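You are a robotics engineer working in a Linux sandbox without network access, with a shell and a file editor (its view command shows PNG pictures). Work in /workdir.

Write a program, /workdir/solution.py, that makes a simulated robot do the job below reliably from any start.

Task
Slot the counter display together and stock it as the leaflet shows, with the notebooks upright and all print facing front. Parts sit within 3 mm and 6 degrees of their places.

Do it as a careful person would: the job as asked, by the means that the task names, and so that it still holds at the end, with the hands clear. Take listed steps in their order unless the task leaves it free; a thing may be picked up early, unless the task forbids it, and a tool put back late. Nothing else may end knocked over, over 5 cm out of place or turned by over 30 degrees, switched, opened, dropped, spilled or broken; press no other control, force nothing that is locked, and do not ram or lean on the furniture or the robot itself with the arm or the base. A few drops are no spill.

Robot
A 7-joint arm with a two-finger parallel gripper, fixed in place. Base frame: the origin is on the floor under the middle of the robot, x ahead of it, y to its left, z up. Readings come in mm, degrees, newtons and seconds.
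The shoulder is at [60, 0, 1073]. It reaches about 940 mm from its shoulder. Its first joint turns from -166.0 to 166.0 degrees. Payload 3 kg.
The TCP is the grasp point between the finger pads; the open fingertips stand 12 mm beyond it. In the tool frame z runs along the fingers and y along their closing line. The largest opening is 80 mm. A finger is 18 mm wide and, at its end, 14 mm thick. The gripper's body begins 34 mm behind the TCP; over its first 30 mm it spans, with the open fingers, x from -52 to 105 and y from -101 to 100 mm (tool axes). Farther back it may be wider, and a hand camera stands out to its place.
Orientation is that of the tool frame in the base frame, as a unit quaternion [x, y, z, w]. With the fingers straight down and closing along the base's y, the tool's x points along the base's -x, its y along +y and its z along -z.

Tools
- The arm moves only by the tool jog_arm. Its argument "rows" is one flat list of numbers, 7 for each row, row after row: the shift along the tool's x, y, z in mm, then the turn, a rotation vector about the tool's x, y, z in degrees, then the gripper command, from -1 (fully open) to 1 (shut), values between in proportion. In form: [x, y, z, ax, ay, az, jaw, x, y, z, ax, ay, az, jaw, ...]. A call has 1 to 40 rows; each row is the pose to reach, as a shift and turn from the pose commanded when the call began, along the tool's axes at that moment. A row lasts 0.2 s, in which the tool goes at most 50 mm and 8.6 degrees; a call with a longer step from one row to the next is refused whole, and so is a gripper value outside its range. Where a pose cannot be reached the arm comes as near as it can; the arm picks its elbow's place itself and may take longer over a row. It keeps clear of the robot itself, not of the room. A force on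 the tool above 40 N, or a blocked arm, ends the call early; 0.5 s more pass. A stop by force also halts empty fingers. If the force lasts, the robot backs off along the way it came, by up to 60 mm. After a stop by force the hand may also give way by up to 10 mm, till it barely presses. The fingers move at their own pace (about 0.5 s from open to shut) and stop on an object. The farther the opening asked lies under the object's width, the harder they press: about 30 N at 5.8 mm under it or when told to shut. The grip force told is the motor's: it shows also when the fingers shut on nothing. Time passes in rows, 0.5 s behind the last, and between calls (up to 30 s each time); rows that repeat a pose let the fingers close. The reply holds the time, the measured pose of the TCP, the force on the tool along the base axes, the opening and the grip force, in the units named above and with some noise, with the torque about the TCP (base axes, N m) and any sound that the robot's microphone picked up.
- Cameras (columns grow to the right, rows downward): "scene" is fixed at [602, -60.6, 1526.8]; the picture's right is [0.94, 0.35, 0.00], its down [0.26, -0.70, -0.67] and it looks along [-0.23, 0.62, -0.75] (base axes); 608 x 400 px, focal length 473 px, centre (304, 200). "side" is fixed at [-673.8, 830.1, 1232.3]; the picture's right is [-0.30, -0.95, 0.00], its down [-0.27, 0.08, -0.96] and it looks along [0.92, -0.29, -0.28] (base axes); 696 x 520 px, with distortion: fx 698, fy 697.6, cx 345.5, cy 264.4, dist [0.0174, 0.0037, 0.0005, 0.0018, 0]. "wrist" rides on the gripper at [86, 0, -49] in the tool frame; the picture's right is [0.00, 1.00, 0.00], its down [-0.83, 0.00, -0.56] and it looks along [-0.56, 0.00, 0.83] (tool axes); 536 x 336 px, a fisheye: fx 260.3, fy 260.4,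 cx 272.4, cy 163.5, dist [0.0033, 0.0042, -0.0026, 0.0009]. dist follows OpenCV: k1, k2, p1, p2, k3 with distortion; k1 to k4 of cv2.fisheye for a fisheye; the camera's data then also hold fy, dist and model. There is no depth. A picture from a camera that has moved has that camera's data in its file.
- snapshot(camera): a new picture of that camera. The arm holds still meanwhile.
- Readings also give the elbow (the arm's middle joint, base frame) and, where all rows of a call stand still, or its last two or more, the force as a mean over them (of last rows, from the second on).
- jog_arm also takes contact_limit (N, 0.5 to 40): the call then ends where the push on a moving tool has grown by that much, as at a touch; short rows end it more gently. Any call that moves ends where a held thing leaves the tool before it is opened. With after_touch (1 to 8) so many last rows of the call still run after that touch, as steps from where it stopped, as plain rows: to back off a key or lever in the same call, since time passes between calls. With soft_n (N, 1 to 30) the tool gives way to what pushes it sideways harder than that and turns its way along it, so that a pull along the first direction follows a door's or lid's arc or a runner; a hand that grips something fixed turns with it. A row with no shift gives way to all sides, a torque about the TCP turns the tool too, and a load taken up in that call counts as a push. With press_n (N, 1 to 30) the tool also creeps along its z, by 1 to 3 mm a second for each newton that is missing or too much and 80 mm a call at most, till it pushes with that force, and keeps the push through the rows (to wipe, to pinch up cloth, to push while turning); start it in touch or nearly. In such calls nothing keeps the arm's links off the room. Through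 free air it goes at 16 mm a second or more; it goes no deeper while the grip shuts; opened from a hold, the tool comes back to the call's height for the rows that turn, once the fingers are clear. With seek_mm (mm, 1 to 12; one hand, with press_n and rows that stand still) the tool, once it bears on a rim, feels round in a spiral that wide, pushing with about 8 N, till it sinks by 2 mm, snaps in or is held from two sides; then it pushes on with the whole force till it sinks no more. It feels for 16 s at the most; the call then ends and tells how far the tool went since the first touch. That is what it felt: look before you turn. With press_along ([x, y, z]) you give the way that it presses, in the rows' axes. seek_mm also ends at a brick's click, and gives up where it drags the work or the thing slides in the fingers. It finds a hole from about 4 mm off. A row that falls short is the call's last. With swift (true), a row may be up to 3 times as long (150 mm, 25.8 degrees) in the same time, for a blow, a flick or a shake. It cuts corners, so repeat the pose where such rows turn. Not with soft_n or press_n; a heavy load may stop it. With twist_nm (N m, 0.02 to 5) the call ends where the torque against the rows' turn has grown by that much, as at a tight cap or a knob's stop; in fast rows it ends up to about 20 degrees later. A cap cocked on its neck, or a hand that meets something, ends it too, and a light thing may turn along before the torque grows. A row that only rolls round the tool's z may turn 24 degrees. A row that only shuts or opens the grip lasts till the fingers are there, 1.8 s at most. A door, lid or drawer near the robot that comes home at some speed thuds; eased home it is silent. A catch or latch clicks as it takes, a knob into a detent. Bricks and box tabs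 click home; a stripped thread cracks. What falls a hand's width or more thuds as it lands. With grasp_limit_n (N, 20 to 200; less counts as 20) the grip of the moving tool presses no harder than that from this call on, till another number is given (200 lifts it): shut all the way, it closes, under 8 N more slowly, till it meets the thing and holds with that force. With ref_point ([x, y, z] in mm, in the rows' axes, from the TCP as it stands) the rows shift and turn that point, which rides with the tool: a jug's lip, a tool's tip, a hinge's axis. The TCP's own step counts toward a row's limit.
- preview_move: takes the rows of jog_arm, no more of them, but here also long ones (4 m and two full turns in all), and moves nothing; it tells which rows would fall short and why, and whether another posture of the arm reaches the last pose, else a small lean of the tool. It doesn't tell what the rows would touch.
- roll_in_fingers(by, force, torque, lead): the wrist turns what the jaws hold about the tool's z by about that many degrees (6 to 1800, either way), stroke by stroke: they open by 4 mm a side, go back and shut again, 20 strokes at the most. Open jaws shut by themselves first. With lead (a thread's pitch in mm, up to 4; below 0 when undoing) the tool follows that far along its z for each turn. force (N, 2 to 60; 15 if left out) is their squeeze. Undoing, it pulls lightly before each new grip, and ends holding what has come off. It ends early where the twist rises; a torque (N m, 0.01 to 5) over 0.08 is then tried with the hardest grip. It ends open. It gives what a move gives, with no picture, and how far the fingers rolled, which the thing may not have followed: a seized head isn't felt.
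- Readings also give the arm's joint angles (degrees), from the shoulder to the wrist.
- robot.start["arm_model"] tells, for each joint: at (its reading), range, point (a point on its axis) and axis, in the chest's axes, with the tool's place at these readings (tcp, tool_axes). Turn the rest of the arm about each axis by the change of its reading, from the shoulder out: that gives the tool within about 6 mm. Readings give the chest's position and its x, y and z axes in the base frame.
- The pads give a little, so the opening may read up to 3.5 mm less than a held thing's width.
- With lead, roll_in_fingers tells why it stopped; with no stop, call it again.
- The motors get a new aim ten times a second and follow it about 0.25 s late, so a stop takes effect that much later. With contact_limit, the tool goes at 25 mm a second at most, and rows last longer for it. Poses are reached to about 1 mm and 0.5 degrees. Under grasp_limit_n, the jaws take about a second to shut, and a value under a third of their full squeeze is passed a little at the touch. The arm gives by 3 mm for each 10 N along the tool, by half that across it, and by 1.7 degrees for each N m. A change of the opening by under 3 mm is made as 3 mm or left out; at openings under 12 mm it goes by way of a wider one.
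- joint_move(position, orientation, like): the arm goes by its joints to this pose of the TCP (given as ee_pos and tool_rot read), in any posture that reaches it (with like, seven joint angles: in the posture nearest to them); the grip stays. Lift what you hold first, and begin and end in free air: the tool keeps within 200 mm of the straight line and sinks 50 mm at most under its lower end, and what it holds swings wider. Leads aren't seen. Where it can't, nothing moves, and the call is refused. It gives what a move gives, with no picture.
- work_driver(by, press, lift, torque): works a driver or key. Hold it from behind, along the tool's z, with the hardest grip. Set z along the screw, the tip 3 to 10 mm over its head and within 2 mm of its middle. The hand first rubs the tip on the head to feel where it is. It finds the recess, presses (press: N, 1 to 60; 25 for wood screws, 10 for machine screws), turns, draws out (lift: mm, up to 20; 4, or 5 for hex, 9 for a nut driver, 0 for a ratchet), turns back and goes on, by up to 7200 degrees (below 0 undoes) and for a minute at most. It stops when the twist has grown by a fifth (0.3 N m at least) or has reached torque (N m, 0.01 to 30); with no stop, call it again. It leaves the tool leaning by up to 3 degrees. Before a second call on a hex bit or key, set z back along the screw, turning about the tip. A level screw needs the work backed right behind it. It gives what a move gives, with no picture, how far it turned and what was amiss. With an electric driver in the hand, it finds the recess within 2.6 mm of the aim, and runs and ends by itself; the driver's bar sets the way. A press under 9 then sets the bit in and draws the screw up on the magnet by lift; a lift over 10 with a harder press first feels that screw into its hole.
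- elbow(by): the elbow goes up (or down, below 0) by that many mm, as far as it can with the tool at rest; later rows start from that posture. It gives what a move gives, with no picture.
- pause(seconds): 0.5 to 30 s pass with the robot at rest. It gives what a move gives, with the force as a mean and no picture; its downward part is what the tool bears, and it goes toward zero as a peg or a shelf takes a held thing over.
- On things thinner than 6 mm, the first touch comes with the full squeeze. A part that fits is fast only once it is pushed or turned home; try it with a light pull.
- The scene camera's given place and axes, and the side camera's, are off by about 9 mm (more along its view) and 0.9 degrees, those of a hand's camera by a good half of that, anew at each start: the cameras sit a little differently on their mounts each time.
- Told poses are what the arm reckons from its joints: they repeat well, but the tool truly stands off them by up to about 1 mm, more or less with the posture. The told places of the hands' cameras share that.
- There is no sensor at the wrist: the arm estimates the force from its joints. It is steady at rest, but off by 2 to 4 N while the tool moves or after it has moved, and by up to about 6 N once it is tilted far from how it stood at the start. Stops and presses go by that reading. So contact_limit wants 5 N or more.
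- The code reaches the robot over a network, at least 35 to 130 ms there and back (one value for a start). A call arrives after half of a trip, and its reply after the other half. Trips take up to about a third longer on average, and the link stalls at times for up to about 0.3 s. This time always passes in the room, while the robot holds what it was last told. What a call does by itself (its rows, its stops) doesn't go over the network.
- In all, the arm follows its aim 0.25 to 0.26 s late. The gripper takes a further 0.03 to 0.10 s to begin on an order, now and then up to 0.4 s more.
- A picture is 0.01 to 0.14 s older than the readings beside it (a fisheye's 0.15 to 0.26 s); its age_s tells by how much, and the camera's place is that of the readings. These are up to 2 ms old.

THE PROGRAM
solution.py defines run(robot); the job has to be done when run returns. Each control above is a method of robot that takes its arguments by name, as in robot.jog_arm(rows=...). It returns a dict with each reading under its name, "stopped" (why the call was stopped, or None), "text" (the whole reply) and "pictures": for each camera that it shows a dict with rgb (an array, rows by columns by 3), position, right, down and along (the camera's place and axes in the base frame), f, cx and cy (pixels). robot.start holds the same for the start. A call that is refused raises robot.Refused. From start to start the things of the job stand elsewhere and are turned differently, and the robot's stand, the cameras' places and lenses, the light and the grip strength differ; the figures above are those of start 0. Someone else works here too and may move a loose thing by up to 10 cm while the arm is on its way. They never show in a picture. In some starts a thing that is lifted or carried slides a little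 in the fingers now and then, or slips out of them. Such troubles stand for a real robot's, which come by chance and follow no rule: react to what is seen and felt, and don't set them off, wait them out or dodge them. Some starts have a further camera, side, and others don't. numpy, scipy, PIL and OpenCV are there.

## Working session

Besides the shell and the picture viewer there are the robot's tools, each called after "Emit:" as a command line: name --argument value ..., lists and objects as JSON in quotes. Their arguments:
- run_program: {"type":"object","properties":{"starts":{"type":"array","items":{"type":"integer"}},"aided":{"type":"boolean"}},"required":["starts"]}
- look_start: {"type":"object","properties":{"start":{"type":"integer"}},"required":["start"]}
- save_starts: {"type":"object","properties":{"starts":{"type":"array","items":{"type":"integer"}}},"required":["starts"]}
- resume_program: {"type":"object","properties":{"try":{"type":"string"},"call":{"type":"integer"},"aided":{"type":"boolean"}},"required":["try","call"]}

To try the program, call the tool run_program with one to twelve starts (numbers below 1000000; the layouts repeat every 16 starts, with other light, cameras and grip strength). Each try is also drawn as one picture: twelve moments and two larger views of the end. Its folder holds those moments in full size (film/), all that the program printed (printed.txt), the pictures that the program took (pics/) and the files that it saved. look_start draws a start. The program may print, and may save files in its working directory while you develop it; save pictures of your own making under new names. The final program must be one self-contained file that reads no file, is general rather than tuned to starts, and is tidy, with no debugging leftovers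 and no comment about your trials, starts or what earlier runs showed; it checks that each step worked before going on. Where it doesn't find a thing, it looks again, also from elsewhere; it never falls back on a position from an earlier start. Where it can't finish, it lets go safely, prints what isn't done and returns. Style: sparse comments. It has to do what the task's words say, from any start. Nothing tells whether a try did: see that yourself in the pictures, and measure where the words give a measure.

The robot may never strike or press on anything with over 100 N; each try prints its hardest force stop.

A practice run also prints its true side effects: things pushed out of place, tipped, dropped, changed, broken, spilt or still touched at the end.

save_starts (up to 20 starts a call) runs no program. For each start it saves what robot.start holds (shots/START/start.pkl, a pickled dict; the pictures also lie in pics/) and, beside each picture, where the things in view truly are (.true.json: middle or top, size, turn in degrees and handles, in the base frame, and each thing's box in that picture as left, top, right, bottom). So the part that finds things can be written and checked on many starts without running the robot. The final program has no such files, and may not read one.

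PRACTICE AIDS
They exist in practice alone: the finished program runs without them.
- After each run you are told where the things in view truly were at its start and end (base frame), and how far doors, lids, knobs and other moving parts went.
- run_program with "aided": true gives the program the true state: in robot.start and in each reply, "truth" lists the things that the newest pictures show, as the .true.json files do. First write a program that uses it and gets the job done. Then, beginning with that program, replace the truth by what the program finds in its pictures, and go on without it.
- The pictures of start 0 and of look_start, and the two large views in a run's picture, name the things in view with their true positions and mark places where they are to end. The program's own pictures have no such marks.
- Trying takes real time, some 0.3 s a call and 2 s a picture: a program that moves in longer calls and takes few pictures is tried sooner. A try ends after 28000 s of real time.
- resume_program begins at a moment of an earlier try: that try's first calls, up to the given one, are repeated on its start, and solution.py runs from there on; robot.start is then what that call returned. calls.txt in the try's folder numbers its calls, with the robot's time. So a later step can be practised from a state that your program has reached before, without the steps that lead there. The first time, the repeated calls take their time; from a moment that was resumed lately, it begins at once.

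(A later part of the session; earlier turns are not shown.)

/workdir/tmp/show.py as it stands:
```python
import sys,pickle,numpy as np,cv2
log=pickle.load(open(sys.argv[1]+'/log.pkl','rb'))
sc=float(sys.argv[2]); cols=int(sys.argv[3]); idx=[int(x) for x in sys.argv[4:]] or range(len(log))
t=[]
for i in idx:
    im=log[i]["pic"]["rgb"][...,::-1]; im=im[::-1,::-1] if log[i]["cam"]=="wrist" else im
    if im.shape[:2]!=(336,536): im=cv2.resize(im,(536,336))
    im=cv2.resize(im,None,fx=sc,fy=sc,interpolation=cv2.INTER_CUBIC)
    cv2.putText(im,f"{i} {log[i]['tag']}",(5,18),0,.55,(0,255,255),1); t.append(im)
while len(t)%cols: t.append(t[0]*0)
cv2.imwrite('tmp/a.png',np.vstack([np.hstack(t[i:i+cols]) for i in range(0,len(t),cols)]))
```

```bash
cd /workdir; cat dev/p5_job.py
```

```text
# ---------------------------------------------------------------- the job

CLEAR = TABLE + 285
FLAT = (5, 5, 0, 0, 0, 3)
UNSURE = (2, 1.5, 3, 2, 1.5, 1)
IN_PLANE = np.array([1, 0, 1, 0, 1, 0])


class Step:
    """Where a part goes, how high above that it is still free, and how it may be held."""

    def __init__(self, part, base, seat, entry, grasps, play=(0.8, 0.45), turnable=False):
        self.part, self.base, self.entry, self.grasps, self.play = part, base, entry, grasps, play
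        self.seats = [seat] + [seat @ standing(0, 0, 0, 180)] * turnable

    def seat_for(self, part):
        return min(self.seats, key=lambda seat: np.linalg.norm(twist(inverse(seat) @ part.local)[3:]))


def grasp(x, z, side, y=0.0, tilt=0.0):
    """The hand's pose in a part's frame, with the camera towards side * x."""
    return pointing_down((x, y, z), 90 + 90 * side, tilt)


def board_grasps(board, depth):
    return [grasp(30 * side, board.corners[:, 2].max() - depth, side) for side in (1, -1)]


def leaflet_steps(scene):
    plinth, steps = scene.plinth, []
    for side, x in zip(scene.sides, (-SLOT_X, SLOT_X)):
        steps.append(Step(side, plinth, standing(x, SLOT_Y, 8, 90), 14, [grasp(20, 100, s) for s in (1, -1)]))
    for board, y, entry, depth in zip(scene.boards, (-PITCH, 0, PITCH), (68, 94, 104), (5.5, 5.5, 10)):
        steps.append(Step(board, plinth, standing(0, SLOT_Y + y, PLINTH_TOP), entry, board_grasps(board, depth),
                          (0.9, 0.9), turnable=True))
    steps.append(Step(scene.divider, plinth, standing(0, SLOT_Y, 42, 90), 80, [grasp(15, 96, s) for s in (1, -1)], (0.9, 0.9)))
    books = {book.name.split()[0]: book for book in scene.notebooks}
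    for colour, x, row in (("green", 45, 0), ("red", -45, 0), ("blue", -45, 1), ("black", 45, 1)):
        seat = standing(x, SLOT_Y + PITCH * (row - 0.5), (PLINTH_TOP, 52)[row])
        steps.append(Step(books[colour], plinth, seat, (116, 98)[row], [grasp(2, (107, 114)[row], s) for s in (1, -1)], (1.5, 1.2)))
    steps.append(Step(scene.header, plinth, standing(0, HOLE_Y, 2), 20,
                      [grasp(40 * s, 226, s, -POST_Y) for s in (1, -1)], (1.5, 1.5)))
    return steps


class Job:
    def __init__(self, robot):
        self.robot, self.arm, self.scene = robot, Arm(robot), Scene()
        self.steps = leaflet_steps(self.scene)
        self.homes = {part: (part.parent, part.local.copy()) for part in self.scene.parts}
        self.dragged, self.held, self.done = {}, None, []

    # ------------------------------------------------------------ looking

    def overview(self, azimuth, r=520):
        self.rise()
        self.arm.move(pointing_down(polar(azimuth, r, max(TABLE + 390, self.height())), azimuth, -10))
        return self.arm.look()

    def survey(self):
        scene, fixed = self.scene, self.robot.start["pictures"]["scene"]
        eye, along = np.array(fixed["position"]), np.array(fixed["along"])
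        middle = bearing(eye + along * (TABLE - eye[2]) / along[2])
        self.arm.grip(80)
        views = [self.overview(middle + turn) for turn in (30, 0, -30)]
        further = [(middle + turn, r) for turn, r in ((-60, 520), (60, 520), (15, 620), (-15, 420), (95, 520), (-95, 520))]
        for base in scene.bases:
            while not find(scene, views[-4:], base, calibrated=base is not scene.plinth):
                if further:
                    azimuth, r = further.pop(0)
                    views.append(self.overview(np.clip(azimuth, -150, 150), r))
                elif base is scene.leaflet:
                    break
                else:
                    raise Trouble(f"the {base.name} was not found")
            if base is scene.plinth:
                views = self.calibrate(views)
            note("found", base.name, twist(base.local)[[0, 1, 5]] if base.local is not None else None)  #D

    def calibrate(self, views):
        """Finds how the camera sits on the hand from pictures of the plinth taken all round."""
        scene, arm, plinth = self.scene, self.arm, self.scene.plinth
        centre, shots = plinth.world[:3, 3], []
        for turn, back, z in ((-85, 40, 310), (0, 0, 400), (85, 40, 310), (175, -20, 310)):
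            yaw = bearing(centre) + turn
            arm.move(pulled_in(pointing_down(carry(standing(*centre, yaw), (-back, 0, z)), yaw, -8)))
            shots.append(arm.look())
        if not find(scene, shots, plinth, calibrated=False):
            raise Trouble("the plinth was lost from sight")
        sets = refine(scene, shots, {plinth: FLAT, arm.lens: MOUNT}, (8, 6, 4, 3, 2, 1, 0.7))
        arm.mount = arm.mount @ pose(np.mean([twist(inverse(v.read @ arm.mount) @ v.told)[:3] for v in shots], 0))
        note("lens", twist(arm.lens.local), [e.support() for e in sets])  #D
        return views

    def track(self, view, base, span=10, loose=None):
        """Updates the poses of a standing thing and its parts from a view; gives the edges if it was seen there."""
        group = self.scene.group(base)
        before = [body.local for body in group]
        freedom = {body: FLAT if body is base else UNSURE if body is loose else body.play for body in group}
        for reach in (0, span):
            if reach:
                search(self.scene, view, base, (reach, reach, 0, 0, 0, reach / 2))
            edges, = refine(self.scene, [view], freedom, (3, 2, 1, 0.7))
            note("track", base.name, twist(inverse(before[0]) @ base.local)[[0, 1, 5]], edges.support(), len(edges.uv), [edges.support(b) for b in edges.bodies])  #D
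            if edges.support() > 0.58:
                return edges
            for body, local in zip(group, before):
                body.local = local

    def locate(self, base):
        """Checks from above where a thing stands, and looks for it if it has been moved."""
        view = self.arm.look()
        if self.track(view, base) or find(self.scene, [view], base):
            return
        centre = base.world[:3, 3]
        for turn, r in ((0, -90), (10, -150), (-10, -30)):
            if find(self.scene, [self.overview(bearing(centre) + turn, min(radius(centre) + r, 660))], base):
                return
        raise Trouble(f"the {base.name} was not found")

    def check_hold(self, view):
        """Measures how the held part sits in the fingers; gives how far it has slid."""
        part, scene = self.held, self.scene
        if not 2 < self.arm.opening < 10:
            raise Trouble(f"the {part.name} is not in the fingers")
        scene.set_hand(view.hand, view.opening)
        pivot = carry(inverse(part.rest), (0, 0, 0))
        edges, = refine(scene, [view], {part: (3, 1, 3, 0.4, 2, 0.4)}, (3, 1.5, 1), pivot)
        slid = offset(part, pivot)
        note("hold", slid, edges.support(), self.arm.opening)  #D
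        refine(scene, [view], {part: (0, 1, 0, 0.3, 0, 0.3)}, (2, 1, 0.7), pivot)
        return slid

    # ------------------------------------------------------------ ways

    def cloud(self, without=None):
        things = [b for b in self.scene.known() if b is not without and not b.within(self.scene.hand)]
        points = np.vstack([carry(b.world, b.skin) for b in things] + [np.zeros((0, 3))])
        return points[points[:, 2] > TABLE + 15]

    def load(self):
        return self.held and (self.held, self.held.local)

    def height(self, load=None):
        """The hand's height for travelling above everything."""
        load = load or self.load()
        if not load:
            return CLEAR + 50
        hang = carry(load[1], load[0].corners)[:, 2].max()
        return max(CLEAR + 50, hang + (TABLE + 205 if load[0] is self.scene.header else CLEAR))

    def rise(self):
        here = self.arm.pose
        if here[2, 3] < self.height() - 15:
            way, gap = way_out(here, self.height(), self.cloud(), self.load())
            self.arm.move(*(way[1:] or [pulled_in(shifted(here, z=self.height() - here[2, 3]))]), step=30)

    def approach(self, base, goal):
        """Travels over the things, checks where base stands and comes down to goal, given in its frame."""
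        self.rise()
        for _ in range(3):
            planned = base.world @ goal
            way, gap = way_out(planned, self.height(), self.cloud(), self.load())
            self.arm.move(way[-1] if len(way) > 1 else pulled_in(shifted(planned, z=self.height() - planned[2, 3])))
            self.locate(base)
            if np.linalg.norm((base.world @ goal - planned)[:3, 3]) < 12:
                break
        way, gap = way_out(base.world @ goal, self.height(), self.cloud(), self.load())
        note("way", len(way), gap)  #D
        if gap < 1:
            raise Trouble(f"no clear way to the {base.name}")
        self.arm.move(*way[::-1], step=25)

    def lift_for(self, part):
        """How far a part must be raised to be free of where it stands."""
        if part.parent is self.scene.plinth:
            return next(s.entry for s in self.steps if s.part is part) + 8
        return 42 if part is self.scene.header else 25

    def opening_for(self, part):
        return 18 if part in self.scene.notebooks else 13

    def above(self, part, hold):
        """The hand's pose, in the part's frame, with the fingertips just clear of its top."""
        return shifted(hold, z=part.corners[:, 2].max() - hold[2, 3] + 19)

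    def pick_clearance(self, part, hold):
        cloud, hand, load = self.cloud(part), part.world @ hold, (part, inverse(hold))
        clear, lifted = part.world @ self.above(part, hold), shifted(hand, z=self.lift_for(part))
        gap = way_clearance([hand, clear, lifted], cloud)
        if gap > -20:
            gap = min(gap, way_out(clear, self.height(), cloud)[1], way_out(lifted, self.height(load), cloud, load)[1])
        return gap

    def place_clearance(self, step, seat, hold):
        cloud, hand, load = self.cloud(step.part), step.base.world @ seat @ hold, (step.part, inverse(hold))
        hover = shifted(hand, z=step.entry + 12)
        gap = way_clearance([hand, hover], cloud)
        return min(gap, way_out(hover, self.height(load), cloud, load)[1]) if gap > -20 else gap

    def choose(self, step):
        """The grasp and seat that leave the most room at both ends, with that room."""
        options = []
        for rank, hold in enumerate(step.grasps):
            pick = self.pick_clearance(step.part, hold)
            for seat in step.seats:
                gaps = pick, self.place_clearance(step, seat, hold)
                options.append((min(*gaps, 9) + 0.01 * min(gaps[1], 9) - 0.5 * rank, gaps, hold, seat))
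            if max(o[0] for o in options) > 9 - 0.5 * (rank + 1):
                break
        note("choose", step.part.name, [o[1] for o in options])  #D
        return max(options, key=lambda o: o[0])[1:]

    # ------------------------------------------------------------ handling

    def pick(self, part, hold):
        arm, base = self.arm, part.parent
        arm.grip(self.opening_for(part) + 6 * (base is not self.scene.plinth))
        self.approach(base, part.local @ self.above(part, hold))
        edges = self.track(arm.look(), base, 5)
        if not edges or edges.support(part) < 0.25:
            raise Trouble(f"the {part.name} is not where it was")
        note("part", offset(part))  #D
        arm.move(part.world @ self.above(part, hold), step=10)
        if not arm.feel(part.world @ hold):
            raise Trouble(f"the fingers met something at the {part.name}")
        arm.grip(0)
        if not 2 < arm.opening < 10:
            arm.grip(self.opening_for(part))
            raise Trouble(f"the {part.name} was missed")
        lift, taken = self.lift_for(part), twist(inverse(part.world) @ arm.pose @ inverse(hold))
        note("taken", taken, arm.reading["grasp_force"], arm.reading["joint angles"])  #D
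        taken = twist(inverse(hold) @ inverse(part.world) @ arm.pose) * IN_PLANE
        part.put(self.scene.hand, inverse(hold @ pose(taken[:3], taken[3:])))
        self.held = part
        arm.move(shifted(arm.pose, z=lift), step=8)
        self.check_hold(arm.look())

    def settle(self, goal, foot, tolerance):
        """Comes down onto goal until the held part's foot is where it should be."""
        for _ in range(3):
            self.arm.move(shifted(goal, z=3), goal, step=3)
            error = carry(self.arm.pose, foot) - carry(goal, foot)
            note("settle", error @ goal[:3, :3], twist(inverse(goal) @ self.arm.pose)[3:])  #D
            if np.abs(error @ goal[:3, 1]) < tolerance and np.linalg.norm(error[:2]) < 0.5:
                break

    def insert(self, step, seat):
        """Lowers the held part onto its seat, feeling round where it sticks; tells whether it got there."""
        arm, part = self.arm, self.held
        frame = step.base.world @ seat
        goal = frame @ inverse(part.local)
        tries = [(0, 1), (0, -1), (1, 0), (-1, 0), (0, 2), (0, -2), (2, 0), (-2, 0), (1, 1), (-1, -1), (1, -1), (-1, 1)]
        centre = aside = np.zeros(2)
        left, lowest = list(tries), np.inf
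        while True:
            aim = shifted(goal, *frame[:3, :2] @ aside)
            arm.feel(shifted(aim, z=-4))
            short = arm.pose[2, 3] - goal[2, 3]
            note("insert", aside, short, twist(inverse(goal) @ arm.pose), arm.reading["wrist_force"])  #D
            if not 2 < arm.opening < 10:
                raise Trouble(f"the {part.name} is not in the fingers")
            if short < (7 if part is self.scene.header else 2.5):
                return True
            if short < lowest - 3:
                centre, left, lowest = aside, list(tries), short
            if not left:
                return False
            aside = centre + np.multiply(left.pop(0), step.play)
            arm.move(shifted(arm.pose, z=3), step=3)
            self.settle(shifted(shifted(goal, *frame[:3, :2] @ aside), z=short + 2.5), part.local[:3, 3], 0.25)

    def place(self, step, seat):
        arm, part, base = self.arm, self.held, step.base
        self.approach(base, shifted(seat, z=step.entry + 12) @ inverse(part.local))
        for _ in range(3):
            for look in range(3):
                view = arm.look()
                if not self.track(view, base, 5):
                    raise Trouble(f"the {base.name} is not where it was")
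                self.check_hold(view)
                goal = shifted(base.world @ seat, z=step.entry + 3) @ inverse(part.local)
                error = carry(view.hand, part.local[:3, 3]) - carry(goal, part.local[:3, 3])
                note("hover", error @ goal[:3, :3])  #D
                if look and abs(error @ goal[:3, 1]) < step.play[1] / 3:
                    break
                self.settle(goal, part.local[:3, 3], step.play[1] / 3)
                if look or step.play[1] > 0.5 and np.linalg.norm(error[:2]) < 2:
                    break
            if self.insert(step, seat):
                return self.release(base, seat)
            arm.move(shifted(base.world @ seat, z=step.entry + 12) @ inverse(part.local), step=6)
        raise Trouble(f"the {part.name} does not go in")

    def release(self, base, seat):
        arm, part = self.arm, self.held
        hold = inverse(part.local)
        arm.grip(self.opening_for(part))
        part.put(base, seat)
        self.held = None
        arm.move(shifted(arm.pose, z=self.above(part, hold)[2, 3] - hold[2, 3] + 6), step=8)

    def look_at(self, part):
        """Takes a picture of a standing part's face from nearby."""
        arm, cloud, here = self.arm, self.cloud(), self.arm.pose
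        front = -part.world[:3, 1]
        ways = [[here, shifted(here, z=up), shifted(here, *(side * 55 * front + (0, 0, up)))]
                for up in (25, 60, 100) for side in (1, -1)]
        way = next((w for w in ways if way_clearance(w, cloud, enough=8) > 8), None)
        if way:
            arm.move(*way[1:], step=25)
        else:
            self.rise()
        return arm.look()

    def is_seated(self, step):
        part = step.part
        edges = self.track(self.look_at(part), step.base, 5, loose=part)
        off = offset(part, (part.corners.min(0) + part.corners.max(0)) / 2)
        note("seated", off, edges and edges.support(part))  #D
        return edges and edges.support(part) > 0.4 and np.linalg.norm(off[:3]) < 3 and np.linalg.norm(off[3:]) < 5

    def drag(self, holder, goal):
        """Slides a holder over the table by its front rails."""
        arm, cloud = self.arm, self.cloud()
        holds = [grasp(0, 23, side, -90) for side in (1, -1)]
        hold = max(holds, key=lambda h: min(way_clearance([m @ h, m @ shifted(h, z=40)], cloud) for m in (holder.world, goal)))
        arm.grip(36)
        self.approach(holder, shifted(hold, z=40))
        if not self.track(arm.look(), holder, 5):
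            raise Trouble(f"the {holder.name} is not where it was")
        arm.move(holder.world @ shifted(hold, z=20), step=10)
        if not arm.feel(holder.world @ hold):
            raise Trouble(f"the fingers met something at the {holder.name}")
        arm.grip(0)
        try:
            if not 16 < arm.opening < 23:
                raise Trouble(f"the {holder.name} was missed")
            self.dragged.setdefault(holder, holder.local)
            hold = inverse(holder.world) @ arm.pose
            arm.feel(goal @ hold, force=20)
            moved = arm.pose @ inverse(hold)
            holder.local = standing(*moved[:2, 3], TABLE, heading(moved))
        finally:
            arm.grip(36)
        arm.move(shifted(arm.pose, z=40), step=10)

    def bring_near(self, step):
        """Draws a part's holder towards the robot until the part can be taken."""
        scene, holder = self.scene, step.part.parent
        start = holder.local
        others = np.vstack([carry(b.world, b.skin) for b in scene.known() if not (b.within(holder) or b is scene.hand)])
        others = others[others[:, 2] < TABLE + 140] * (1, 1, 0)
        for distance, turn in itertools.product(range(25, 146, 20), (0, 25, -25, 50, -50)):
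            a = np.radians(bearing(start[:3, 3]) + turn)
            goal = shifted(start, -distance * np.cos(a), -distance * np.sin(a))
            passes = [start + (goal - start) * share for share in (0.3, 0.6, 1)]
            if min(box_distance(carry(inverse(m), others) * (1, 1, 0), (-112, -110, -1), (112, 110, 1)) for m in passes) < 6:
                continue
            holder.local = shifted(goal, 5 * np.cos(a), 5 * np.sin(a))
            free = min(self.choose(step)[0]) > 1.5
            holder.local = start
            if free:
                note("drag", distance, turn)  #D
                return self.drag(holder, goal)
        raise Trouble(f"the {step.part.name} cannot be reached")

    def transfer(self, step):
        gaps, hold, seat = self.choose(step)
        if gaps[0] < 1.5 and step.part.parent is not self.scene.plinth:
            self.bring_near(step)
            gaps, hold, seat = self.choose(step)
        if min(gaps) < 1:
            raise Trouble(f"there is no room to move the {step.part.name}")
        self.pick(step.part, hold)
        self.place(step, seat)
        if not self.is_seated(step):
            note("trouble", "not seated")  #D

    def bring_forward(self, board):
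        """Moves the board from under the header's sign to the front groove, holding it aslant by an end."""
        grasps = [grasp(end * x, 86, side * end, tilt=side * tilt)
                  for x, tilt in ((85, 32), (88, 40)) for side in (1, -1) for end in (1, -1)]
        self.transfer(Step(board, board.parent, standing(0, -90, 8), 16, grasps))

    def install(self, step):
        scene, part = self.scene, step.part
        note("=====", part.name, self.arm.reading["t"])  #D
        if part is scene.boards[2] and part.parent is scene.board_holder and part.local[1, 3] > 0:
            self.bring_forward(part)
        self.transfer(step)
        self.done.append(part)

    def put_holders_back(self):
        for holder, where in self.dragged.items():
            if np.linalg.norm((holder.local - where)[:3, 3]) > 20:
                self.drag(holder, where)

    def run(self):
        try:
            self.survey()
            for step in self.steps:
                self.install(step)
            self.put_holders_back()
        except Trouble as trouble:
            print("Stopped:", trouble)
        self.rise()
        for step in self.steps:
            if step.part not in self.done:
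                print("Not done:", step.part.name)


def run(robot):
    Job(robot).run()
```

```bash
cd /workdir; cat dev/lib.py dev/build.py dev/hooks.txt dev/show.py
```

```text
import pickle,os,sys,time
D=os.path.dirname(os.path.abspath(__file__))
for f in sorted(os.listdir(D)):
    if f[0]=='p' and f[1].isdigit() and f.endswith('.py'): exec(compile(open(D+'/'+f).read(),f,'exec'))
np.set_printoptions(precision=2,suppress=True,linewidth=200)
def load(d): return pickle.load(open('/workdir/runs/'+d+'/log.pkl','rb'))
def things(l):
    T=l['truth']; return T['things'] if isinstance(T,dict) else T
def hand_of(l):
    m=np.eye(4); m[:3,:3]=Rotation.from_quat(l['q']).as_matrix(); m[:3,3]=l['p']; return m
def set_truth(sc,T):
    for t in T:
        c=t['centre']; P=standing(c[0],c[1],TABLE,t['yaw'])
        if t['name']=='display plinth': sc.plinth.local=P
        if t['name']=='divider': sc.book_holder.local=P@standing(0,35,0)
        if t['name']=='medium cross board': sc.board_holder.local=P@standing(0,35,0)
def draw(view,e,sc=3,crop=None,found=True):
    im=cv2.resize(view.image.astype(np.uint8)[...,::-1],None,fx=sc,fy=sc,interpolation=cv2.INTER_CUBIC)
    if e is not None:
        f,s=e.match(1.0); sh=e.shifts()
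        for uv,n,a,b,c in zip(e.uv,e.normal,f,s,sh):
            p=(uv+n*c+.5)*sc-.5
            col=(0,255,0) if b>.25 and abs(a-c)<.9 else (0,0,255)
            cv2.circle(im,(int(p[0]*16),int(p[1]*16)),16,col,-1,cv2.LINE_AA,4)
    im=im[::-1,::-1]
    if crop: im=im[crop[1]*sc:crop[3]*sc,crop[0]*sc:crop[2]*sc]
    return np.ascontiguousarray(im)
def montage(ims,cols,name='/workdir/tmp/a.png'):
    h=max(i.shape[0] for i in ims); w=max(i.shape[1] for i in ims)
    ims=[np.pad(i,((0,h-i.shape[0]),(0,w-i.shape[1]),(0,0))) for i in ims]
    while len(ims)%cols: ims.append(ims[0]*0)
    cv2.imwrite(name,np.vstack([np.hstack(ims[i:i+cols]) for i in range(0,len(ims),cols)]))
def unproject(v,uv):
    q=(uv-v.centre)/v.focal; r=np.linalg.norm(q,axis=1)+1e-9; a=r.copy()
    for _ in range(4): a=r/np.polyval(list(v.dist[::-1])+[1],a**2)
    return np.c_[q/r[:,None]*np.sin(a)[:,None],np.cos(a)]@v.camera[:3,:3].T
RUNS=[d for d in sorted(os.listdir('/workdir/runs')) if d[:3] in('006','007') and os.path.exists('/workdir/runs/'+d+'/log.pkl')]
DEBUG=True
def fmt(a):
    if isinstance(a,str) or a is None: return str(a)
    if isinstance(a,(float,np.floating)): return '%.2f'%a
    if isinstance(a,(list,tuple,np.ndarray)): return '['+' '.join(fmt(x) for x in a)+']'
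    return str(a)
def note(*a):
    if DEBUG: print(*map(fmt,a))
_S={}
def shots(run):
    import glob
    if run not in _S: _S[run]=pickle.load(open(glob.glob('/workdir/runs/'+run+'*/shots.pkl')[0] if '_' not in run else '/workdir/runs/'+run+'/shots.pkl','rb'))
    return _S[run]
def replay(run,i,sc=None,lens=None):
    s=shots(run)[i]; sc=sc or Scene(); L=lens or Lens(); L.local=s['lens'].copy()
    pic=dict(s['pic']); pic['rgb']=cv2.imdecode(pic['rgb'],1)
    B=sc.bases+sc.parts+[sc.hand]
    for b,(p,l,*r) in zip(B,s['state']): b.parent=None if p is None else B[p]; b.local=l; b.rest=r[0] if r else b.rest
    v=View(pic,L,s['hand'],s['opening']); v.truth=s['truth']; sc.set_hand(v.hand,v.opening)
    return sc,v
def true_off(sc,v,b):
    T=v.truth['things'] if isinstance(v.truth,dict) else v.truth
    name={"plinth":"display plinth","header":"header sign"}.get(b.name,"display notebook" if "notebook" in b.name else b.name)
    mine=[t for t in T if t['name']==name]
    if not mine: return np.full(3,np.nan)
    mid=(b.corners.min(0)+b.corners.max(0))/2
    if 'notebook' in b.name: mid[0]=0
    c=carry(b.world,mid); t=min(mine,key=lambda t:np.linalg.norm(t['centre']-c))
    return t['centre']-c
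class J0(Job):
    def __init__(s,sc): s.scene=sc
import sys,os,re
D=os.path.dirname(os.path.abspath(__file__))
s=''.join(open(D+'/'+f).read() for f in sorted(os.listdir(D)) if re.match(r'p\d_.*\.py$',f))
if sys.argv[1:]==['final']:
    s=''.join(l for l in s.splitlines(True) if not l.rstrip().endswith('#D'))
else: s+=open(D+'/hooks.txt').read()
compile(s,'solution.py','exec')
open('/workdir/solution.py','w').write(s); print(len(s.splitlines()),'lines')


# ================================================================ dev hooks
import pickle, time


def fmt(a):
    if isinstance(a, str) or a is None: return str(a)
    if isinstance(a, (float, np.floating)): return '%.2f' % a
    if isinstance(a, (list, tuple, np.ndarray)): return '[' + ' '.join(fmt(x) for x in a) + ']'
    return str(a)


NOTES, SHOTS, STATE = [], [], {}
LOUD = ("=====", "TRUTH", "trouble", "slide", "drag", "end", "stop!")


def note(*a):
    line = ' '.join(map(fmt, a))
    NOTES.append(line)
    if a[0] in LOUD and a[0] != "=====": print(STATE.get('part', ''), line)
    if a[0] == "=====": STATE['part'] = a[1]


TRUE_NAMES = {"plinth": "display plinth", "header": "header sign"}


def truth_check(job, truth):
    T = truth['things'] if isinstance(truth, dict) else truth
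    out = []
    for b in job.scene.known():
        name = TRUE_NAMES.get(b.name, "display notebook" if "notebook" in b.name else b.name)
        mine = [t for t in T if t['name'] == name]
        if not mine or b.name == "leaflet" or b.parent is job.scene.hand and job.scene.hand.local is None: continue
        mid = (b.corners.min(0) + b.corners.max(0)) / 2
        if "notebook" in b.name: mid[0] = 0
        c = carry(b.world, mid)
        t = min(mine, key=lambda t: np.linalg.norm(t['centre'] - c))
        d = (t['centre'] - c) @ b.world[:3, :3]
        if len(mine) < (4 if "notebook" in name else 2 if "side" in name else 1) and np.linalg.norm(d) > 40: continue
        key = id(b)
        if np.linalg.norm(d - STATE.get(key, 0)) > 2.5:
            STATE[key] = d
            out.append('%s off %s tilt %s' % (b.name, fmt(d.round(1)), t.get('tilt')))
    if out: note("TRUTH", len(SHOTS) - 1, '; '.join(out))


class Spy:
    def __init__(self, robot):
        self._r, self.start, self.Refused, self.n = robot, robot.start, robot.Refused, 0

    def __getattr__(self, name):
        f = getattr(self._r, name)

        def call(**k):
            r = f(**k)
            self.n += 1
            self.last = r
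            if 'heard' in r['text']: note("heard", self.n, [l for l in r['text'].split('\n') if 'heard' in l])
            return r
        return call


_look, _run = Arm.look, run


def look(self):
    view = _look(self)
    job, r = STATE['job'], self.robot.last
    job.scene.set_hand(view.hand, view.opening)
    bodies = job.scene.bases + job.scene.parts + [job.scene.hand]
    pic = dict(r['pictures']['wrist'])
    pic['rgb'] = cv2.imencode('.png', pic['rgb'])[1]
    SHOTS.append(dict(pic=pic, hand=view.hand, opening=view.opening, lens=self.lens.local, truth=r.get('truth'), call=self.robot.n,
                      state=[(bodies.index(b.parent) if b.parent else None, b.local, b.rest) for b in bodies], reading={k: v for k, v in self.reading.items() if k not in ('pictures', 'truth', 'text')}))
    note("look", len(SHOTS) - 1, "call", self.robot.n, "t", self.reading['t'], view.hand[:3, 3])
    if r.get('truth') and STATE.get('part'): truth_check(job, r['truth'])
    return view


Arm.look = look


def run(robot):
    job = STATE['job'] = Job(Spy(robot))
    t = time.time()
    try:
        job.run()
    finally:
        note("end", job.robot.n, "calls", len(SHOTS), "pictures", job.arm.reading['t'], "s; real", time.time() - t, "cpu", time.process_time())
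        open('notes.txt', 'w').write('\n'.join(NOTES) + '\n')
        pickle.dump(SHOTS, open('shots.pkl', 'wb'))
# show.py RUN i[,i..] [raw] : pictures with the model's edges
from lib import *
import lib; lib.DEBUG=False
run=sys.argv[1]; ims=[]; ii=[int(i) for i in sys.argv[2].split(',')]; k=3 if len(ii)==1 else 2 if len(ii)<5 else 1
for i in ii:
    sc,v=replay(run,i)
    if 'fit' in sys.argv:
        b=min([b for b in sc.bases[:3] if b.local is not None],key=lambda b:np.linalg.norm(b.world[:2,3]-v.hand[:2,3])); refine(sc,[v],{b:FLAT})
    e=None if 'raw' in sys.argv else Edges(sc,v,[b for b in sc.known() if b is not sc.hand],3)
    im=draw(v,e,k); cv2.putText(im,str(i),(5,20),0,.7,(0,255,255),2); ims.append(im)
montage(ims,1 if len(ii)==1 else 2 if len(ii)<5 else 3)
```

```bash
cd /workdir; ls runs | tail -20; cat dev/t13.py; cat dev/t8.py; ls runs/009_start1 | head -20
```

```text
006_start4
006_start5
006_start7
006_start8
006_start9
007_start1000
007_start1001
007_start1002
007_start1004
007_start1005
007_start1006
007_start2017
007_start2020
008_start1
009_start1
009_start14
009_start3
009_start5
010_start1
010_start5
from lib import *
import lib; lib.DEBUG=False
def calib(run):
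    sc,v=replay(run,3); lens=v.lens; V=[]; M=[]
    for i in (3,4,5,6):
        u=replay(run,i)[1]; u.lens=lens; V.append(u); r=shots(run)[i]['reading']
        m=pose(r['ee_pos']); m[:3,:3]=Rotation.from_quat(r['tool_rot']).as_matrix(); M.append(twist(inverse(m)@u.told))
    t=np.mean(M,0); mount=pose(t[:3],t[3:])
    for u in V: u.hand=u.told@inverse(mount)
    refine(sc,V,{sc.plinth:FLAT,lens:MOUNT},(8,6,4,3,2,1)); a=twist(lens.local)
    E=refine(sc,V,{sc.plinth:FLAT,lens:MOUNT},(5,4,3,2,1,.7),also=[sc.hand])
    print(run,t,a,twist(lens.local),[(round(float(e.support(sc.plinth)),2),round(float(e.support(sc.hand)),2)) for e in E])
    return lens.local,mount
for run in sys.argv[1:]:
  L,mount=calib(run); dx={}
  for i,s in enumerate(shots(run)):
    if i<7: continue
    sc,v=replay(run,i); v.lens.local=L; old=v.hand; v.hand=v.told@inverse(mount); sc.set_hand(v.hand,v.opening)
    held=[p for p in sc.parts if p.parent is sc.hand]; J=J0(sc)
    if not held and i+1<len(shots(run)):
        s2,v2=replay(run,i+1); h=[k for k,p in enumerate(s2.parts) if p.parent is s2.hand]
        if h:
            p=sc.parts[h[0]]; base=p.parent; sa,va=replay(run,i); pa=sa.parts[h[0]]
            for q in sa.parts: q.play=(1,)+tuple(q.play[1:])
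            J0(sa).track(va,pa.parent); J.track(v,base)
            dx[h[0]]=(inverse(old)@pa.world,inverse(v.hand)@p.world)
        continue
    if not held or np.linalg.norm(v.hand[:2,3]-sc.plinth.world[:2,3])>130 or v.hand[2,3]>1050: continue
    p=held[0]; e=J.track(v,sc.plinth); a,b=dx[sc.parts.index(p)]; d=twist(inverse(a)@b)*(1,0,0,0,0,0)
    p.rest=p.local=p.rest@pose(d[:3]); pivot=carry(inverse(p.rest),(0,0,0)); R=p.world[:3,:3]
    a=(true_off(sc,v,p)-true_off(sc,v,sc.plinth))@R; s0=Edges(sc,v,[p],3).support()
    e,=refine(sc,[v],{p:(3,1,3,.4,2,.4)},(3,2,1,.7),pivot)
    b=(true_off(sc,v,p)-true_off(sc,v,sc.plinth))@R
    print(i,'%-18s'%p.name,'cam%+d'%np.sign((v.camera[:3,3]-v.hand[:3,3])@R[:,0]),'dx %.2f'%d[0],'fixed',a,'free',b,offset(p,pivot),'%.2f %.2f'%(s0,e.support()))
# offline feasibility of the plan on the sixteen layouts (no leaflet)
from lib import *
import json,lib
class R: pass
for s in map(int,sys.argv[1:]):
    r=R(); r.start=pickle.load(open(f'/workdir/shots/{s}/start.pkl','rb'))
    J=Job(r); sc=J.scene
    for c in r.start['pictures']: set_truth(sc,json.load(open(f'/workdir/shots/{s}/pics/000_{c}.true.json'))['things'])
    sc.header.local=sc.header.local@pose(turn=(1,0,0))
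    lib.DEBUG=False; out=[]; t=time.time()
    def drag(h,g): out.append('DRAG%d'%np.linalg.norm((g-h.local)[:3,3])); h.local=g
    def pick(p,h): out.append('%s%s'%(p.name[:4],'+' if h[0,0]>0 else '-')+last[0])
    def place(st,seat): st.part.parent=st.base; st.part.local=seat
    J.drag,J.pick,J.place=drag,pick,place; J.is_seated=lambda s:True
    last=['']; ch=J.choose
    def choose(st):
        o=ch(st); last[0]='(%d,%d)'%o[0]; return o
    J.choose=choose
    for st in J.steps:
        try: J.install(st)
        except Trouble as e: out.append('!!'+str(e)+last[0]); place(st,st.seats[0])
    print(s,' '.join(out),'%.0fs'%(time.time()-t),flush=True)
calls.txt
film
film.png
notes.txt
pics
printed.txt
shots.pkl
solution.py
```

```bash
cd /workdir; grep -v "^look\|^track\|^way\|^find" runs/009_start1/notes.txt | cut -c1-170 | head -150
```

```text
lens [1.72 1.94 -12.00 -0.11 0.22 -0.45] [0.92 0.95 0.93 0.99]
found plinth [445.33 381.50 32.38]
found book holder [602.33 189.37 -54.21]
found board holder [194.05 631.55 -55.94]
found leaflet [558.68 609.77 -45.47]
===== side board 26.90
choose side board [[12.17 8.00] [12.17 8.00]]
TRUTH 7 header off [0.40 -2.60 0.00] tilt 1
part [0.64 -0.01 -0.05 0.07 0.06 0.01]
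taken [-0.72 0.40 -0.08 -0.03 0.29 -0.17] 25.10 [33.00 12.50 -11.70 142.00 6.20 26.00 -109.60]
hold [0.48 -0.54 0.42 0.00 -0.11 -0.08] 0.84 4.10
hold [0.10 -0.55 0.23 0.00 -0.06 -0.07] 0.89 4.10
hover [1.71 -0.49 -8.51]
settle [-0.12 0.27 0.05] [-0.29 0.08 -0.08]
settle [-0.88 -0.65 -0.79] [0.26 -0.35 -0.18]
settle [0.30 1.07 0.44] [-0.29 0.08 0.49]
hold [0.04 -0.55 0.23 0.00 -0.02 -0.09] 0.84 4.10
hover [0.33 1.08 0.79]
settle [0.55 -0.63 -0.26] [0.14 0.29 -0.19]
settle [-0.53 0.15 -0.25] [0.22 -0.27 -0.29]
settle [0.05 0.73 0.26] [-0.12 0.05 0.22]
stop stopped in row 3: the force on the tool changed by as much as was asked; the commanded pose now lies on the row's line, as far along as the tool got [365.10 338.30 8
insert [0.00 0.00] 13.26 [0.22 -0.27 -13.26 -0.12 0.05 0.22] [2.30 1.20 2.10]
settle [0.33 0.17 -0.39] [-0.12 0.05 0.22]
stop stopped in row 3: the force on the tool changed by as much as was asked; the commanded pose now lies on the row's line, as far along as the tool got [365.60 338.50 8
insert [0.00 0.45] 12.96 [0.12 0.25 -12.96 -0.12 0.05 0.22] [0.20 -0.30 0.60]
settle [0.26 -0.87 0.26] [0.34 0.18 -0.29]
settle [-0.26 -0.06 -0.07] [-0.13 -0.21 0.12]
stop stopped in row 6: the force on the tool changed by as much as was asked; the commanded pose now lies on the row's line, as far along as the tool got [366.60 338.40 8
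insert [0.00 -0.45] -0.44 [-0.43 1.04 0.45 -0.03 -0.27 0.12] [0.80 -0.30 3.30]
seated [-0.97 -0.24 -0.39 0.05 -0.03 -0.01] 0.92
===== side board 90.80
choose side board [[12.09 8.00] [12.09 8.00]]
part [-0.07 -0.40 0.01 -1.14 -0.01 0.02]
taken [0.60 -0.12 0.01 0.05 -0.04 0.06] 25.40 [11.90 17.70 -3.60 132.70 1.10 30.70 -118.20]
hold [0.43 -0.50 0.24 0.15 -0.19 -0.09] 0.81 4.10
hold [0.66 -0.54 0.38 -0.05 -0.15 -0.02] 0.77 4.10
hover [-0.14 -0.42 -8.81]
settle [-0.48 -0.10 0.52] [0.04 -0.31 -0.11]
hold [1.11 -0.51 0.60 -0.03 0.04 -0.14] 0.79 4.10
hover [-0.66 -0.25 0.29]
settle [-0.22 -0.70 -0.29] [0.32 0.02 0.43]
settle [0.10 0.19 0.16] [-0.14 -0.12 -0.14]
settle [0.02 0.14 -0.34] [-0.14 -0.12 -0.14]
stop stopped in row 7: the force on the tool changed by as much as was asked; the commanded pose now lies on the row's line, as far along as the tool got [517.70 435.00 8
insert [0.00 0.00] -0.20 [-0.41 -0.10 0.20 -0.23 0.19 -0.14] [1.60 -0.60 0.20]
seated [0.17 -0.16 0.14 0.09 -0.05 0.19] 0.89
===== low cross board 141.40
choose low cross board [[2.50 11.06] [2.50 11.06] [-99 11.06] [-99 11.06]]
part [-0.01 -0.12 0.01 0.06 0.06 -0.03]
taken [0.57 -0.15 -0.31 -0.13 -0.13 0.09] 24.80 [54.50 33.70 25.80 122.40 -29.20 30.00 -22.00]
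hold [1.02 -0.52 0.42 0.06 -0.50 0.05] 0.61 4.10
hold [0.85 -0.55 0.06 -0.05 0.18 0.04] 0.81 4.10
hover [0.30 -1.04 -8.21]
settle [-0.55 -0.15 0.16] [-0.19 -0.37 0.25]
settle [0.38 0.10 -0.33] [-0.24 0.22 -0.23]
stop stopped in row 16: the force on the tool changed by as much as was asked; the commanded pose now lies on the row's line, as far along as the tool got [488.50 372.20 
insert [0.00 0.00] 19.95 [1.00 0.53 -19.95 0.23 0.23 0.36] [0.80 0.60 1.20]
settle [0.42 0.23 -0.03] [-0.22 -0.26 -0.34]
stop stopped in row 4: the force on the tool changed by as much as was asked; the commanded pose now lies on the row's line, as far along as the tool got [487.60 372.90 8
insert [0.00 0.90] 16.94 [0.60 -0.55 -16.94 -0.22 -0.26 -0.23] [1.60 2.90 0.60]
settle [0.53 0.07 0.15] [-0.02 0.28 0.14]
settle [-0.52 -0.20 -0.01] [-0.00 -0.19 0.25]
settle [-0.04 -0.37 0.08] [0.55 -0.03 -0.22]
stop stopped in row 7: the force on the tool changed by as much as was asked; the commanded pose now lies on the row's line, as far along as the tool got [486.50 373.60 8
insert [0.00 1.80] 0.04 [0.01 -1.75 -0.05 -0.04 -0.08 -0.34] [-0.10 1.20 0.40]
seated [0.94 -0.12 -0.33 -2.52 -0.08 -0.04] 0.64
===== medium cross board 197.50
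choose medium cross board [[2.57 12.75] [2.57 12.75] [-99 12.75] [-99 12.75]]
part [0.48 0.22 -0.03 0.05 0.01 0.15]
taken [0.32 0.87 -0.71 0.15 -0.30 -0.33] 25.00 [52.00 34.60 26.30 115.10 -25.90 36.00 -28.30]
TRUTH 29 header off [0.80 0.40 0.10] tilt 1
hold [0.82 -0.54 0.59 -0.00 -0.79 0.04] 0.73 4.10
hold [0.34 -0.57 0.11 -0.06 0.11 0.06] 0.67 4.10
hover [1.17 -0.14 -8.88]
settle [-0.25 -0.56 -0.14] [-0.08 -0.22 -0.19]
settle [-0.04 0.20 0.14] [-0.18 0.11 0.17]
stop stopped in row 9: the force on the tool changed by as much as was asked; the commanded pose now lies on the row's line, as far along as the tool got [477.60 386.60 9
insert [0.00 0.00] 70.62 [0.43 0.41 -70.62 -0.18 0.11 0.17] [1.40 0.90 0.60]
settle [-0.41 -0.33 0.28] [0.41 0.16 -0.30]
settle [0.11 0.13 0.05] [-0.18 0.11 0.17]
stop stopped in row 16: the force on the tool changed by as much as was asked; the commanded pose now lies on the row's line, as far along as the tool got [476.70 387.90 
insert [0.00 0.90] 19.12 [0.11 -1.13 -19.11 -0.19 -0.25 0.06] [1.30 1.00 0.40]
settle [-0.08 0.27 -0.27] [0.25 -0.13 0.06]
settle [-0.72 -0.27 -0.36] [0.01 0.28 0.03]
settle [-0.22 -0.04 0.68] [-0.08 -0.22 0.03]
stop stopped in row 8: the force on the tool changed by as much as was asked; the commanded pose now lies on the row's line, as far along as the tool got [476.90 388.80 8
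insert [0.00 1.80] 0.02 [0.66 -1.76 -0.01 -0.19 -0.25 0.03] [0.70 0.20 0.00]
seated [0.73 0.58 -0.05 0.04 0.15 0.11] 0.83
===== tall cross board 253.60
choose tall cross board [[-4.90 16.01] [-99 -99] [-99 -99] [-99 16.01] [4.86 16.01] [-99 -99] [-99 -99] [-99 16.01]]
part [-0.02 0.06 -0.01 -0.06 0.00 0.06]
taken [0.31 0.21 -0.94 -0.20 -0.18 0.13] 24.80 [32.40 34.70 36.60 121.70 56.80 18.30 -116.60]
hold [0.80 -0.52 0.60 0.09 0.34 -0.02] 0.79 4.10
TRUTH 37 board holder off [2.10 -2.30 0.00] tilt 0
hold [1.14 -0.54 0.48 0.13 0.08 -0.04] 0.80 4.10
hover [-7.85 -0.68 -4.96]
settle [-0.73 0.16 -0.29] [-0.10 -0.31 0.34]
settle [0.58 -0.31 0.39] [0.17 -0.07 0.02]
settle [-0.35 0.30 -0.66] [-0.07 -0.01 -0.33]
TRUTH 38 board holder off [0.40 -0.40 0.00] tilt 0
hold [1.37 -0.53 0.40 0.07 0.06 -0.03] 0.81 4.10
hover [-0.58 0.60 -0.80]
settle [-0.46 -0.46 0.65] [-0.09 -0.05 0.36]
settle [0.68 -0.19 -0.22] [0.21 -0.02 -0.02]
settle [-0.50 0.02 -0.05] [-0.12 0.10 -0.34]
stop stopped in row 3: the force on the tool changed by as much as was asked; the commanded pose now lies on the row's line, as far along as the tool got [169.20 506.60 8
insert [0.00 0.00] 16.11 [-9.94 0.02 -12.69 -0.11 -0.06 -0.45] [0.60 2.70 -0.50]
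settle [-0.15 -1.10 -0.05] [0.45 -0.02 -0.11]
settle [-0.06 0.05 0.13] [-0.14 -0.09 -0.06]
stop stopped in row 3: the force on the tool changed by as much as was asked; the commanded pose now lies on the row's line, as far along as the tool got [169.80 507.20 8
insert [0.00 0.45] 16.11 [-10.06 -0.82 -12.59 -0.14 -0.09 -0.06] [1.90 1.20 0.20]
settle [0.33 0.18 0.56] [0.04 0.03 0.26]
stop stopped in row 7: the force on the tool changed by as much as was asked; the commanded pose now lies on the row's line, as far along as the tool got [168.60 506.80 8
insert [0.00 -0.45] -0.09 [0.06 0.38 0.07 0.15 -0.06 0.27] [0.60 1.30 1.40]
seated [0.30 -0.08 0.37 -0.11 0.04 -0.01] 0.91
choose tall cross board [[13.34 16.00] [13.34 16.00]]
part [0.21 -0.23 -0.06 -0.26 0.03 0.13]
taken [-0.19 -0.16 -0.21 0.15 -0.01 0.00] 25.20 [35.30 34.40 46.20 122.60 -39.90 39.30 -15.20]
hold [4.04 -0.53 1.87 0.04 -3.47 0.12] 0.73 4.10
hold [1.35 -0.55 0.34 -0.02 -0.05 0.04] 0.78 4.10
hover [-0.48 -0.96 -9.77]
settle [-0.43 -1.06 0.03] [0.17 0.01 0.26]
settle [0.42 0.44 0.14] [0.17 0.01 -0.21]
settle [-0.57 0.09 0.12] [-0.30 -0.01 -0.21]
stop stopped in row 29: the force on the tool changed by as much as was asked; the commanded pose now lies on the row's line, as far along as the tool got [467.40 400.90 
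insert [0.00 0.00] -0.53 [-0.70 0.48 0.53 -0.27 -0.12 0.01] [0.60 -0.30 2.20]
seated [0.37 -0.41 0.15 -0.13 0.07 0.10] 0.76
===== divider 356.40
choose divider [[2.43 16.76] [2.43 16.76]]
part [0.38 0.00 -0.02 0.01 0.03 0.00]
taken [0.61 1.18 0.08 0.15 -0.17 0.04] 24.60 [-30.30 30.20 45.50 126.40 -36.60 37.00 -84.00]
hold [0.93 -0.58 0.61 -0.02 -0.41 -0.00] 0.77 4.10
TRUTH 50 low cross board off [-0.50 -3.00 -0.20] tilt 0; medium cross board off [-0.30 -3.10 -0.10] tilt 0
hold [0.26 -0.57 0.33 0.03 -0.48 -0.05] 0.73 4.10
hover [0.14 0.92 -8.76]
settle [0.28 0.44 -0.36] [-0.13 -0.03 -0.07]
settle [0.33 -1.53 -0.01] [0.34 0.11 -0.07]
settle [-0.13 0.53 -0.36] [-0.13 -0.03 -0.07]
stop stopped in row 23: the force on the tool changed by as much as was asked; the commanded pose now lies on the row's line, as far along as the tool got [443.80 383.80 
insert [0.00 0.00] 0.15 [-0.04 0.21 -0.15 -0.13 -0.03 -0.07] [0.30 -0.80 1.90]
TRUTH 51 side board off [0.40 3.20 -0.00] tilt 0; side board off [0.00 2.60 -0.10] tilt 0; low cross board off [-0.70 0.20 -0.00] tilt 0; medium cross board off [-1.00 -0
seated [0.23 -0.12 0.31 0.14 0.13 0.18] 0.89
===== green notebook 404.70
choose green notebook [[13.01 12.72]]
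part [-0.51 -0.05 -0.04 0.04 0.05 0.25]
taken [-0.51 0.70 0.43 0.29 0.17 -0.10] 24.70 [-105.80 -37.60 129.50 117.50 42.30 44.60 -128.40]
hold [-0.13 -0.47 -0.25 0.00 -0.54 -0.03] 0.84 8.20
TRUTH 56 side board off [-1.00 0.80 -0.00] tilt 0; side board off [-0.80 -0.00 0.00] tilt 0
hold [0.61 -0.56 0.11 0.01 -0.82 0.06] 0.66 8.20
```

```bash
cd /workdir/dev; sed -i 's/def place(st,seat): st.part.parent=st.base; st.part.local=seat/def place(st,seat): st.part.put(st.base,seat)/' t8.py; (python t8.py 0 1 2 3 4 5 6 7 > o1.txt 2>&1 & python t8.py 8 9 10 11 12 13 14 15 > o2.txt 2>&1; wait); cat o1.txt o2.txt
```

```text
0 side+(12,8) side+(12,7) low -(3,11) medi+(2,12) DRAG25 tall+(7,16) tall+(13,16) divi+(3,16) gree+(13,12) red +(13,10) blue+(13,19) blac+(13,17) DRAG44 head+(13,7) 7s
1 side+(12,7) side+(12,7) low +(2,11) medi+(2,12) tall+(4,16) tall+(13,16) divi+(3,16) gree+(13,12) red +(13,10) blue+(13,19) blac+(13,17) head+(13,7) 3s
2 side+(12,7) side+(12,7) low +(2,11) medi+(2,12) DRAG25 tall+(1,6) tall+(13,16) divi+(3,16) gree+(13,12) red +(13,10) blue+(13,19) blac+(13,17) DRAG25 head+(13,7) 6s
3 side+(12,7) side+(12,7) low -(3,11) medi+(2,12) DRAG44 tall+(7,16) tall+(13,16) divi+(3,16) gree-(13,12) DRAG45 red +(13,10) blue+(13,19) blac-(9,16) DRAG25 head-(13,7) 10s
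4 side+(12,8) side+(12,7) low +(2,11) medi+(2,12) tall+(4,16) tall+(13,16) divi+(3,16) gree+(13,12) red +(13,10) blue+(13,19) blac+(13,17) head+(13,7) 3s
5 side+(12,7) side+(12,7) low -(3,11) medi+(2,12) tall+(7,16) tall+(13,16) divi+(3,16) gree+(13,12) red +(13,10) blue+(13,19) blac+(13,17) head+(13,7) 4s
6 side+(12,6) side+(12,8) low +(2,11) medi+(2,12) tall-(4,16) tall+(13,16) divi+(3,16) gree+(13,12) red +(13,10) blue+(13,19) blac+(13,17) DRAG84 head+(13,7) 5s
7 side+(12,8) side+(12,7) low +(2,11) medi+(2,12) tall+(4,16) tall+(13,16) divi+(3,16) gree+(13,12) red +(13,10) blue+(13,19) blac+(13,17) head+(13,7) 3s
8 side+(12,8) side+(12,8) low +(2,2) medi+(2,12) tall+(4,16) tall+(13,16) divi+(3,16) gree+(13,12) red +(13,10) blue+(13,19) blac+(13,17) head+(13,7) 3s
9 side+(12,8) side+(12,7) low +(2,11) medi+(2,12) tall+(4,16) tall+(13,16) divi+(3,16) gree+(13,12) red +(13,10) blue+(13,19) blac+(13,17) head+(13,7) 3s
10 side+(12,7) side+(12,7) low +(2,11) medi+(2,12) tall+(4,7) tall+(13,16) divi+(3,16) gree+(13,12) red +(13,10) blue+(13,19) blac+(13,17) head+(13,7) 3s
11 side+(12,8) side+(12,8) low +(2,11) medi+(2,12) tall+(4,16) tall+(13,16) divi+(3,16) gree+(13,12) DRAG45 red +(13,10) blue+(13,19) blac+(13,17) DRAG24 head+(13,7) 4s
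12 side+(12,7) !!there is no room to move the side board(12,-21) low +(2,11) medi+(2,12) tall+(1,16) tall+(13,15) divi+(3,16) gree+(13,12) red +(13,10) blue+(13,19) blac+(13,14) head+(13,7) 3s
13 side+(12,7) side+(12,7) low +(2,11) medi+(2,12) tall+(3,16) tall+(13,16) divi+(3,16) gree+(13,12) red +(13,10) blue+(13,19) blac+(13,17) DRAG24 head+(13,7) 3s
14 side+(12,8) side+(12,8) low +(2,11) medi+(2,12) tall+(4,16) tall+(13,16) divi+(3,16) gree+(13,12) red +(13,10) blue+(13,19) blac+(13,17) head+(13,7) 3s
15 side+(12,8) side+(12,8) low +(2,11) medi+(2,12) tall+(4,16) tall+(13,16) divi+(3,16) gree+(13,12) red +(13,10) blue+(13,19) blac+(13,17) DRAG64 head+(13,7) 4s
```

```bash
cd /workdir/dev; python show.py 009_start3 0,1,2,3,4,5,6 raw; cat ../runs/009_start3/notes.txt | cut -c1-200
```

```text
look 0 call 4 t 8.00 [269.72 474.93 1129.68]
look 1 call 6 t 10.60 [480.72 307.34 1129.89]
look 2 call 8 t 13.20 [576.34 56.75 1130.36]
find plinth [[0.81 0.48] [0.14 0.46] [0.39 0.46] [0.37 0.46] [0.32 0.45] [0.15 0.44]]
look 3 call 10 t 18.10 [515.04 553.86 1051.67]
look 4 call 12 t 21.50 [525.81 504.92 1140.11]
look 5 call 14 t 25.00 [575.44 499.67 1049.42]
look 6 call 16 t 28.60 [532.09 517.06 1050.42]
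find plinth [[0.31 0.43] [0.28 0.42] [0.50 0.40] [0.17 0.40] [0.20 0.40] [0.26 0.40]]
end 17 calls 7 pictures 30.30 s; real 18.82 cpu 2.29
```

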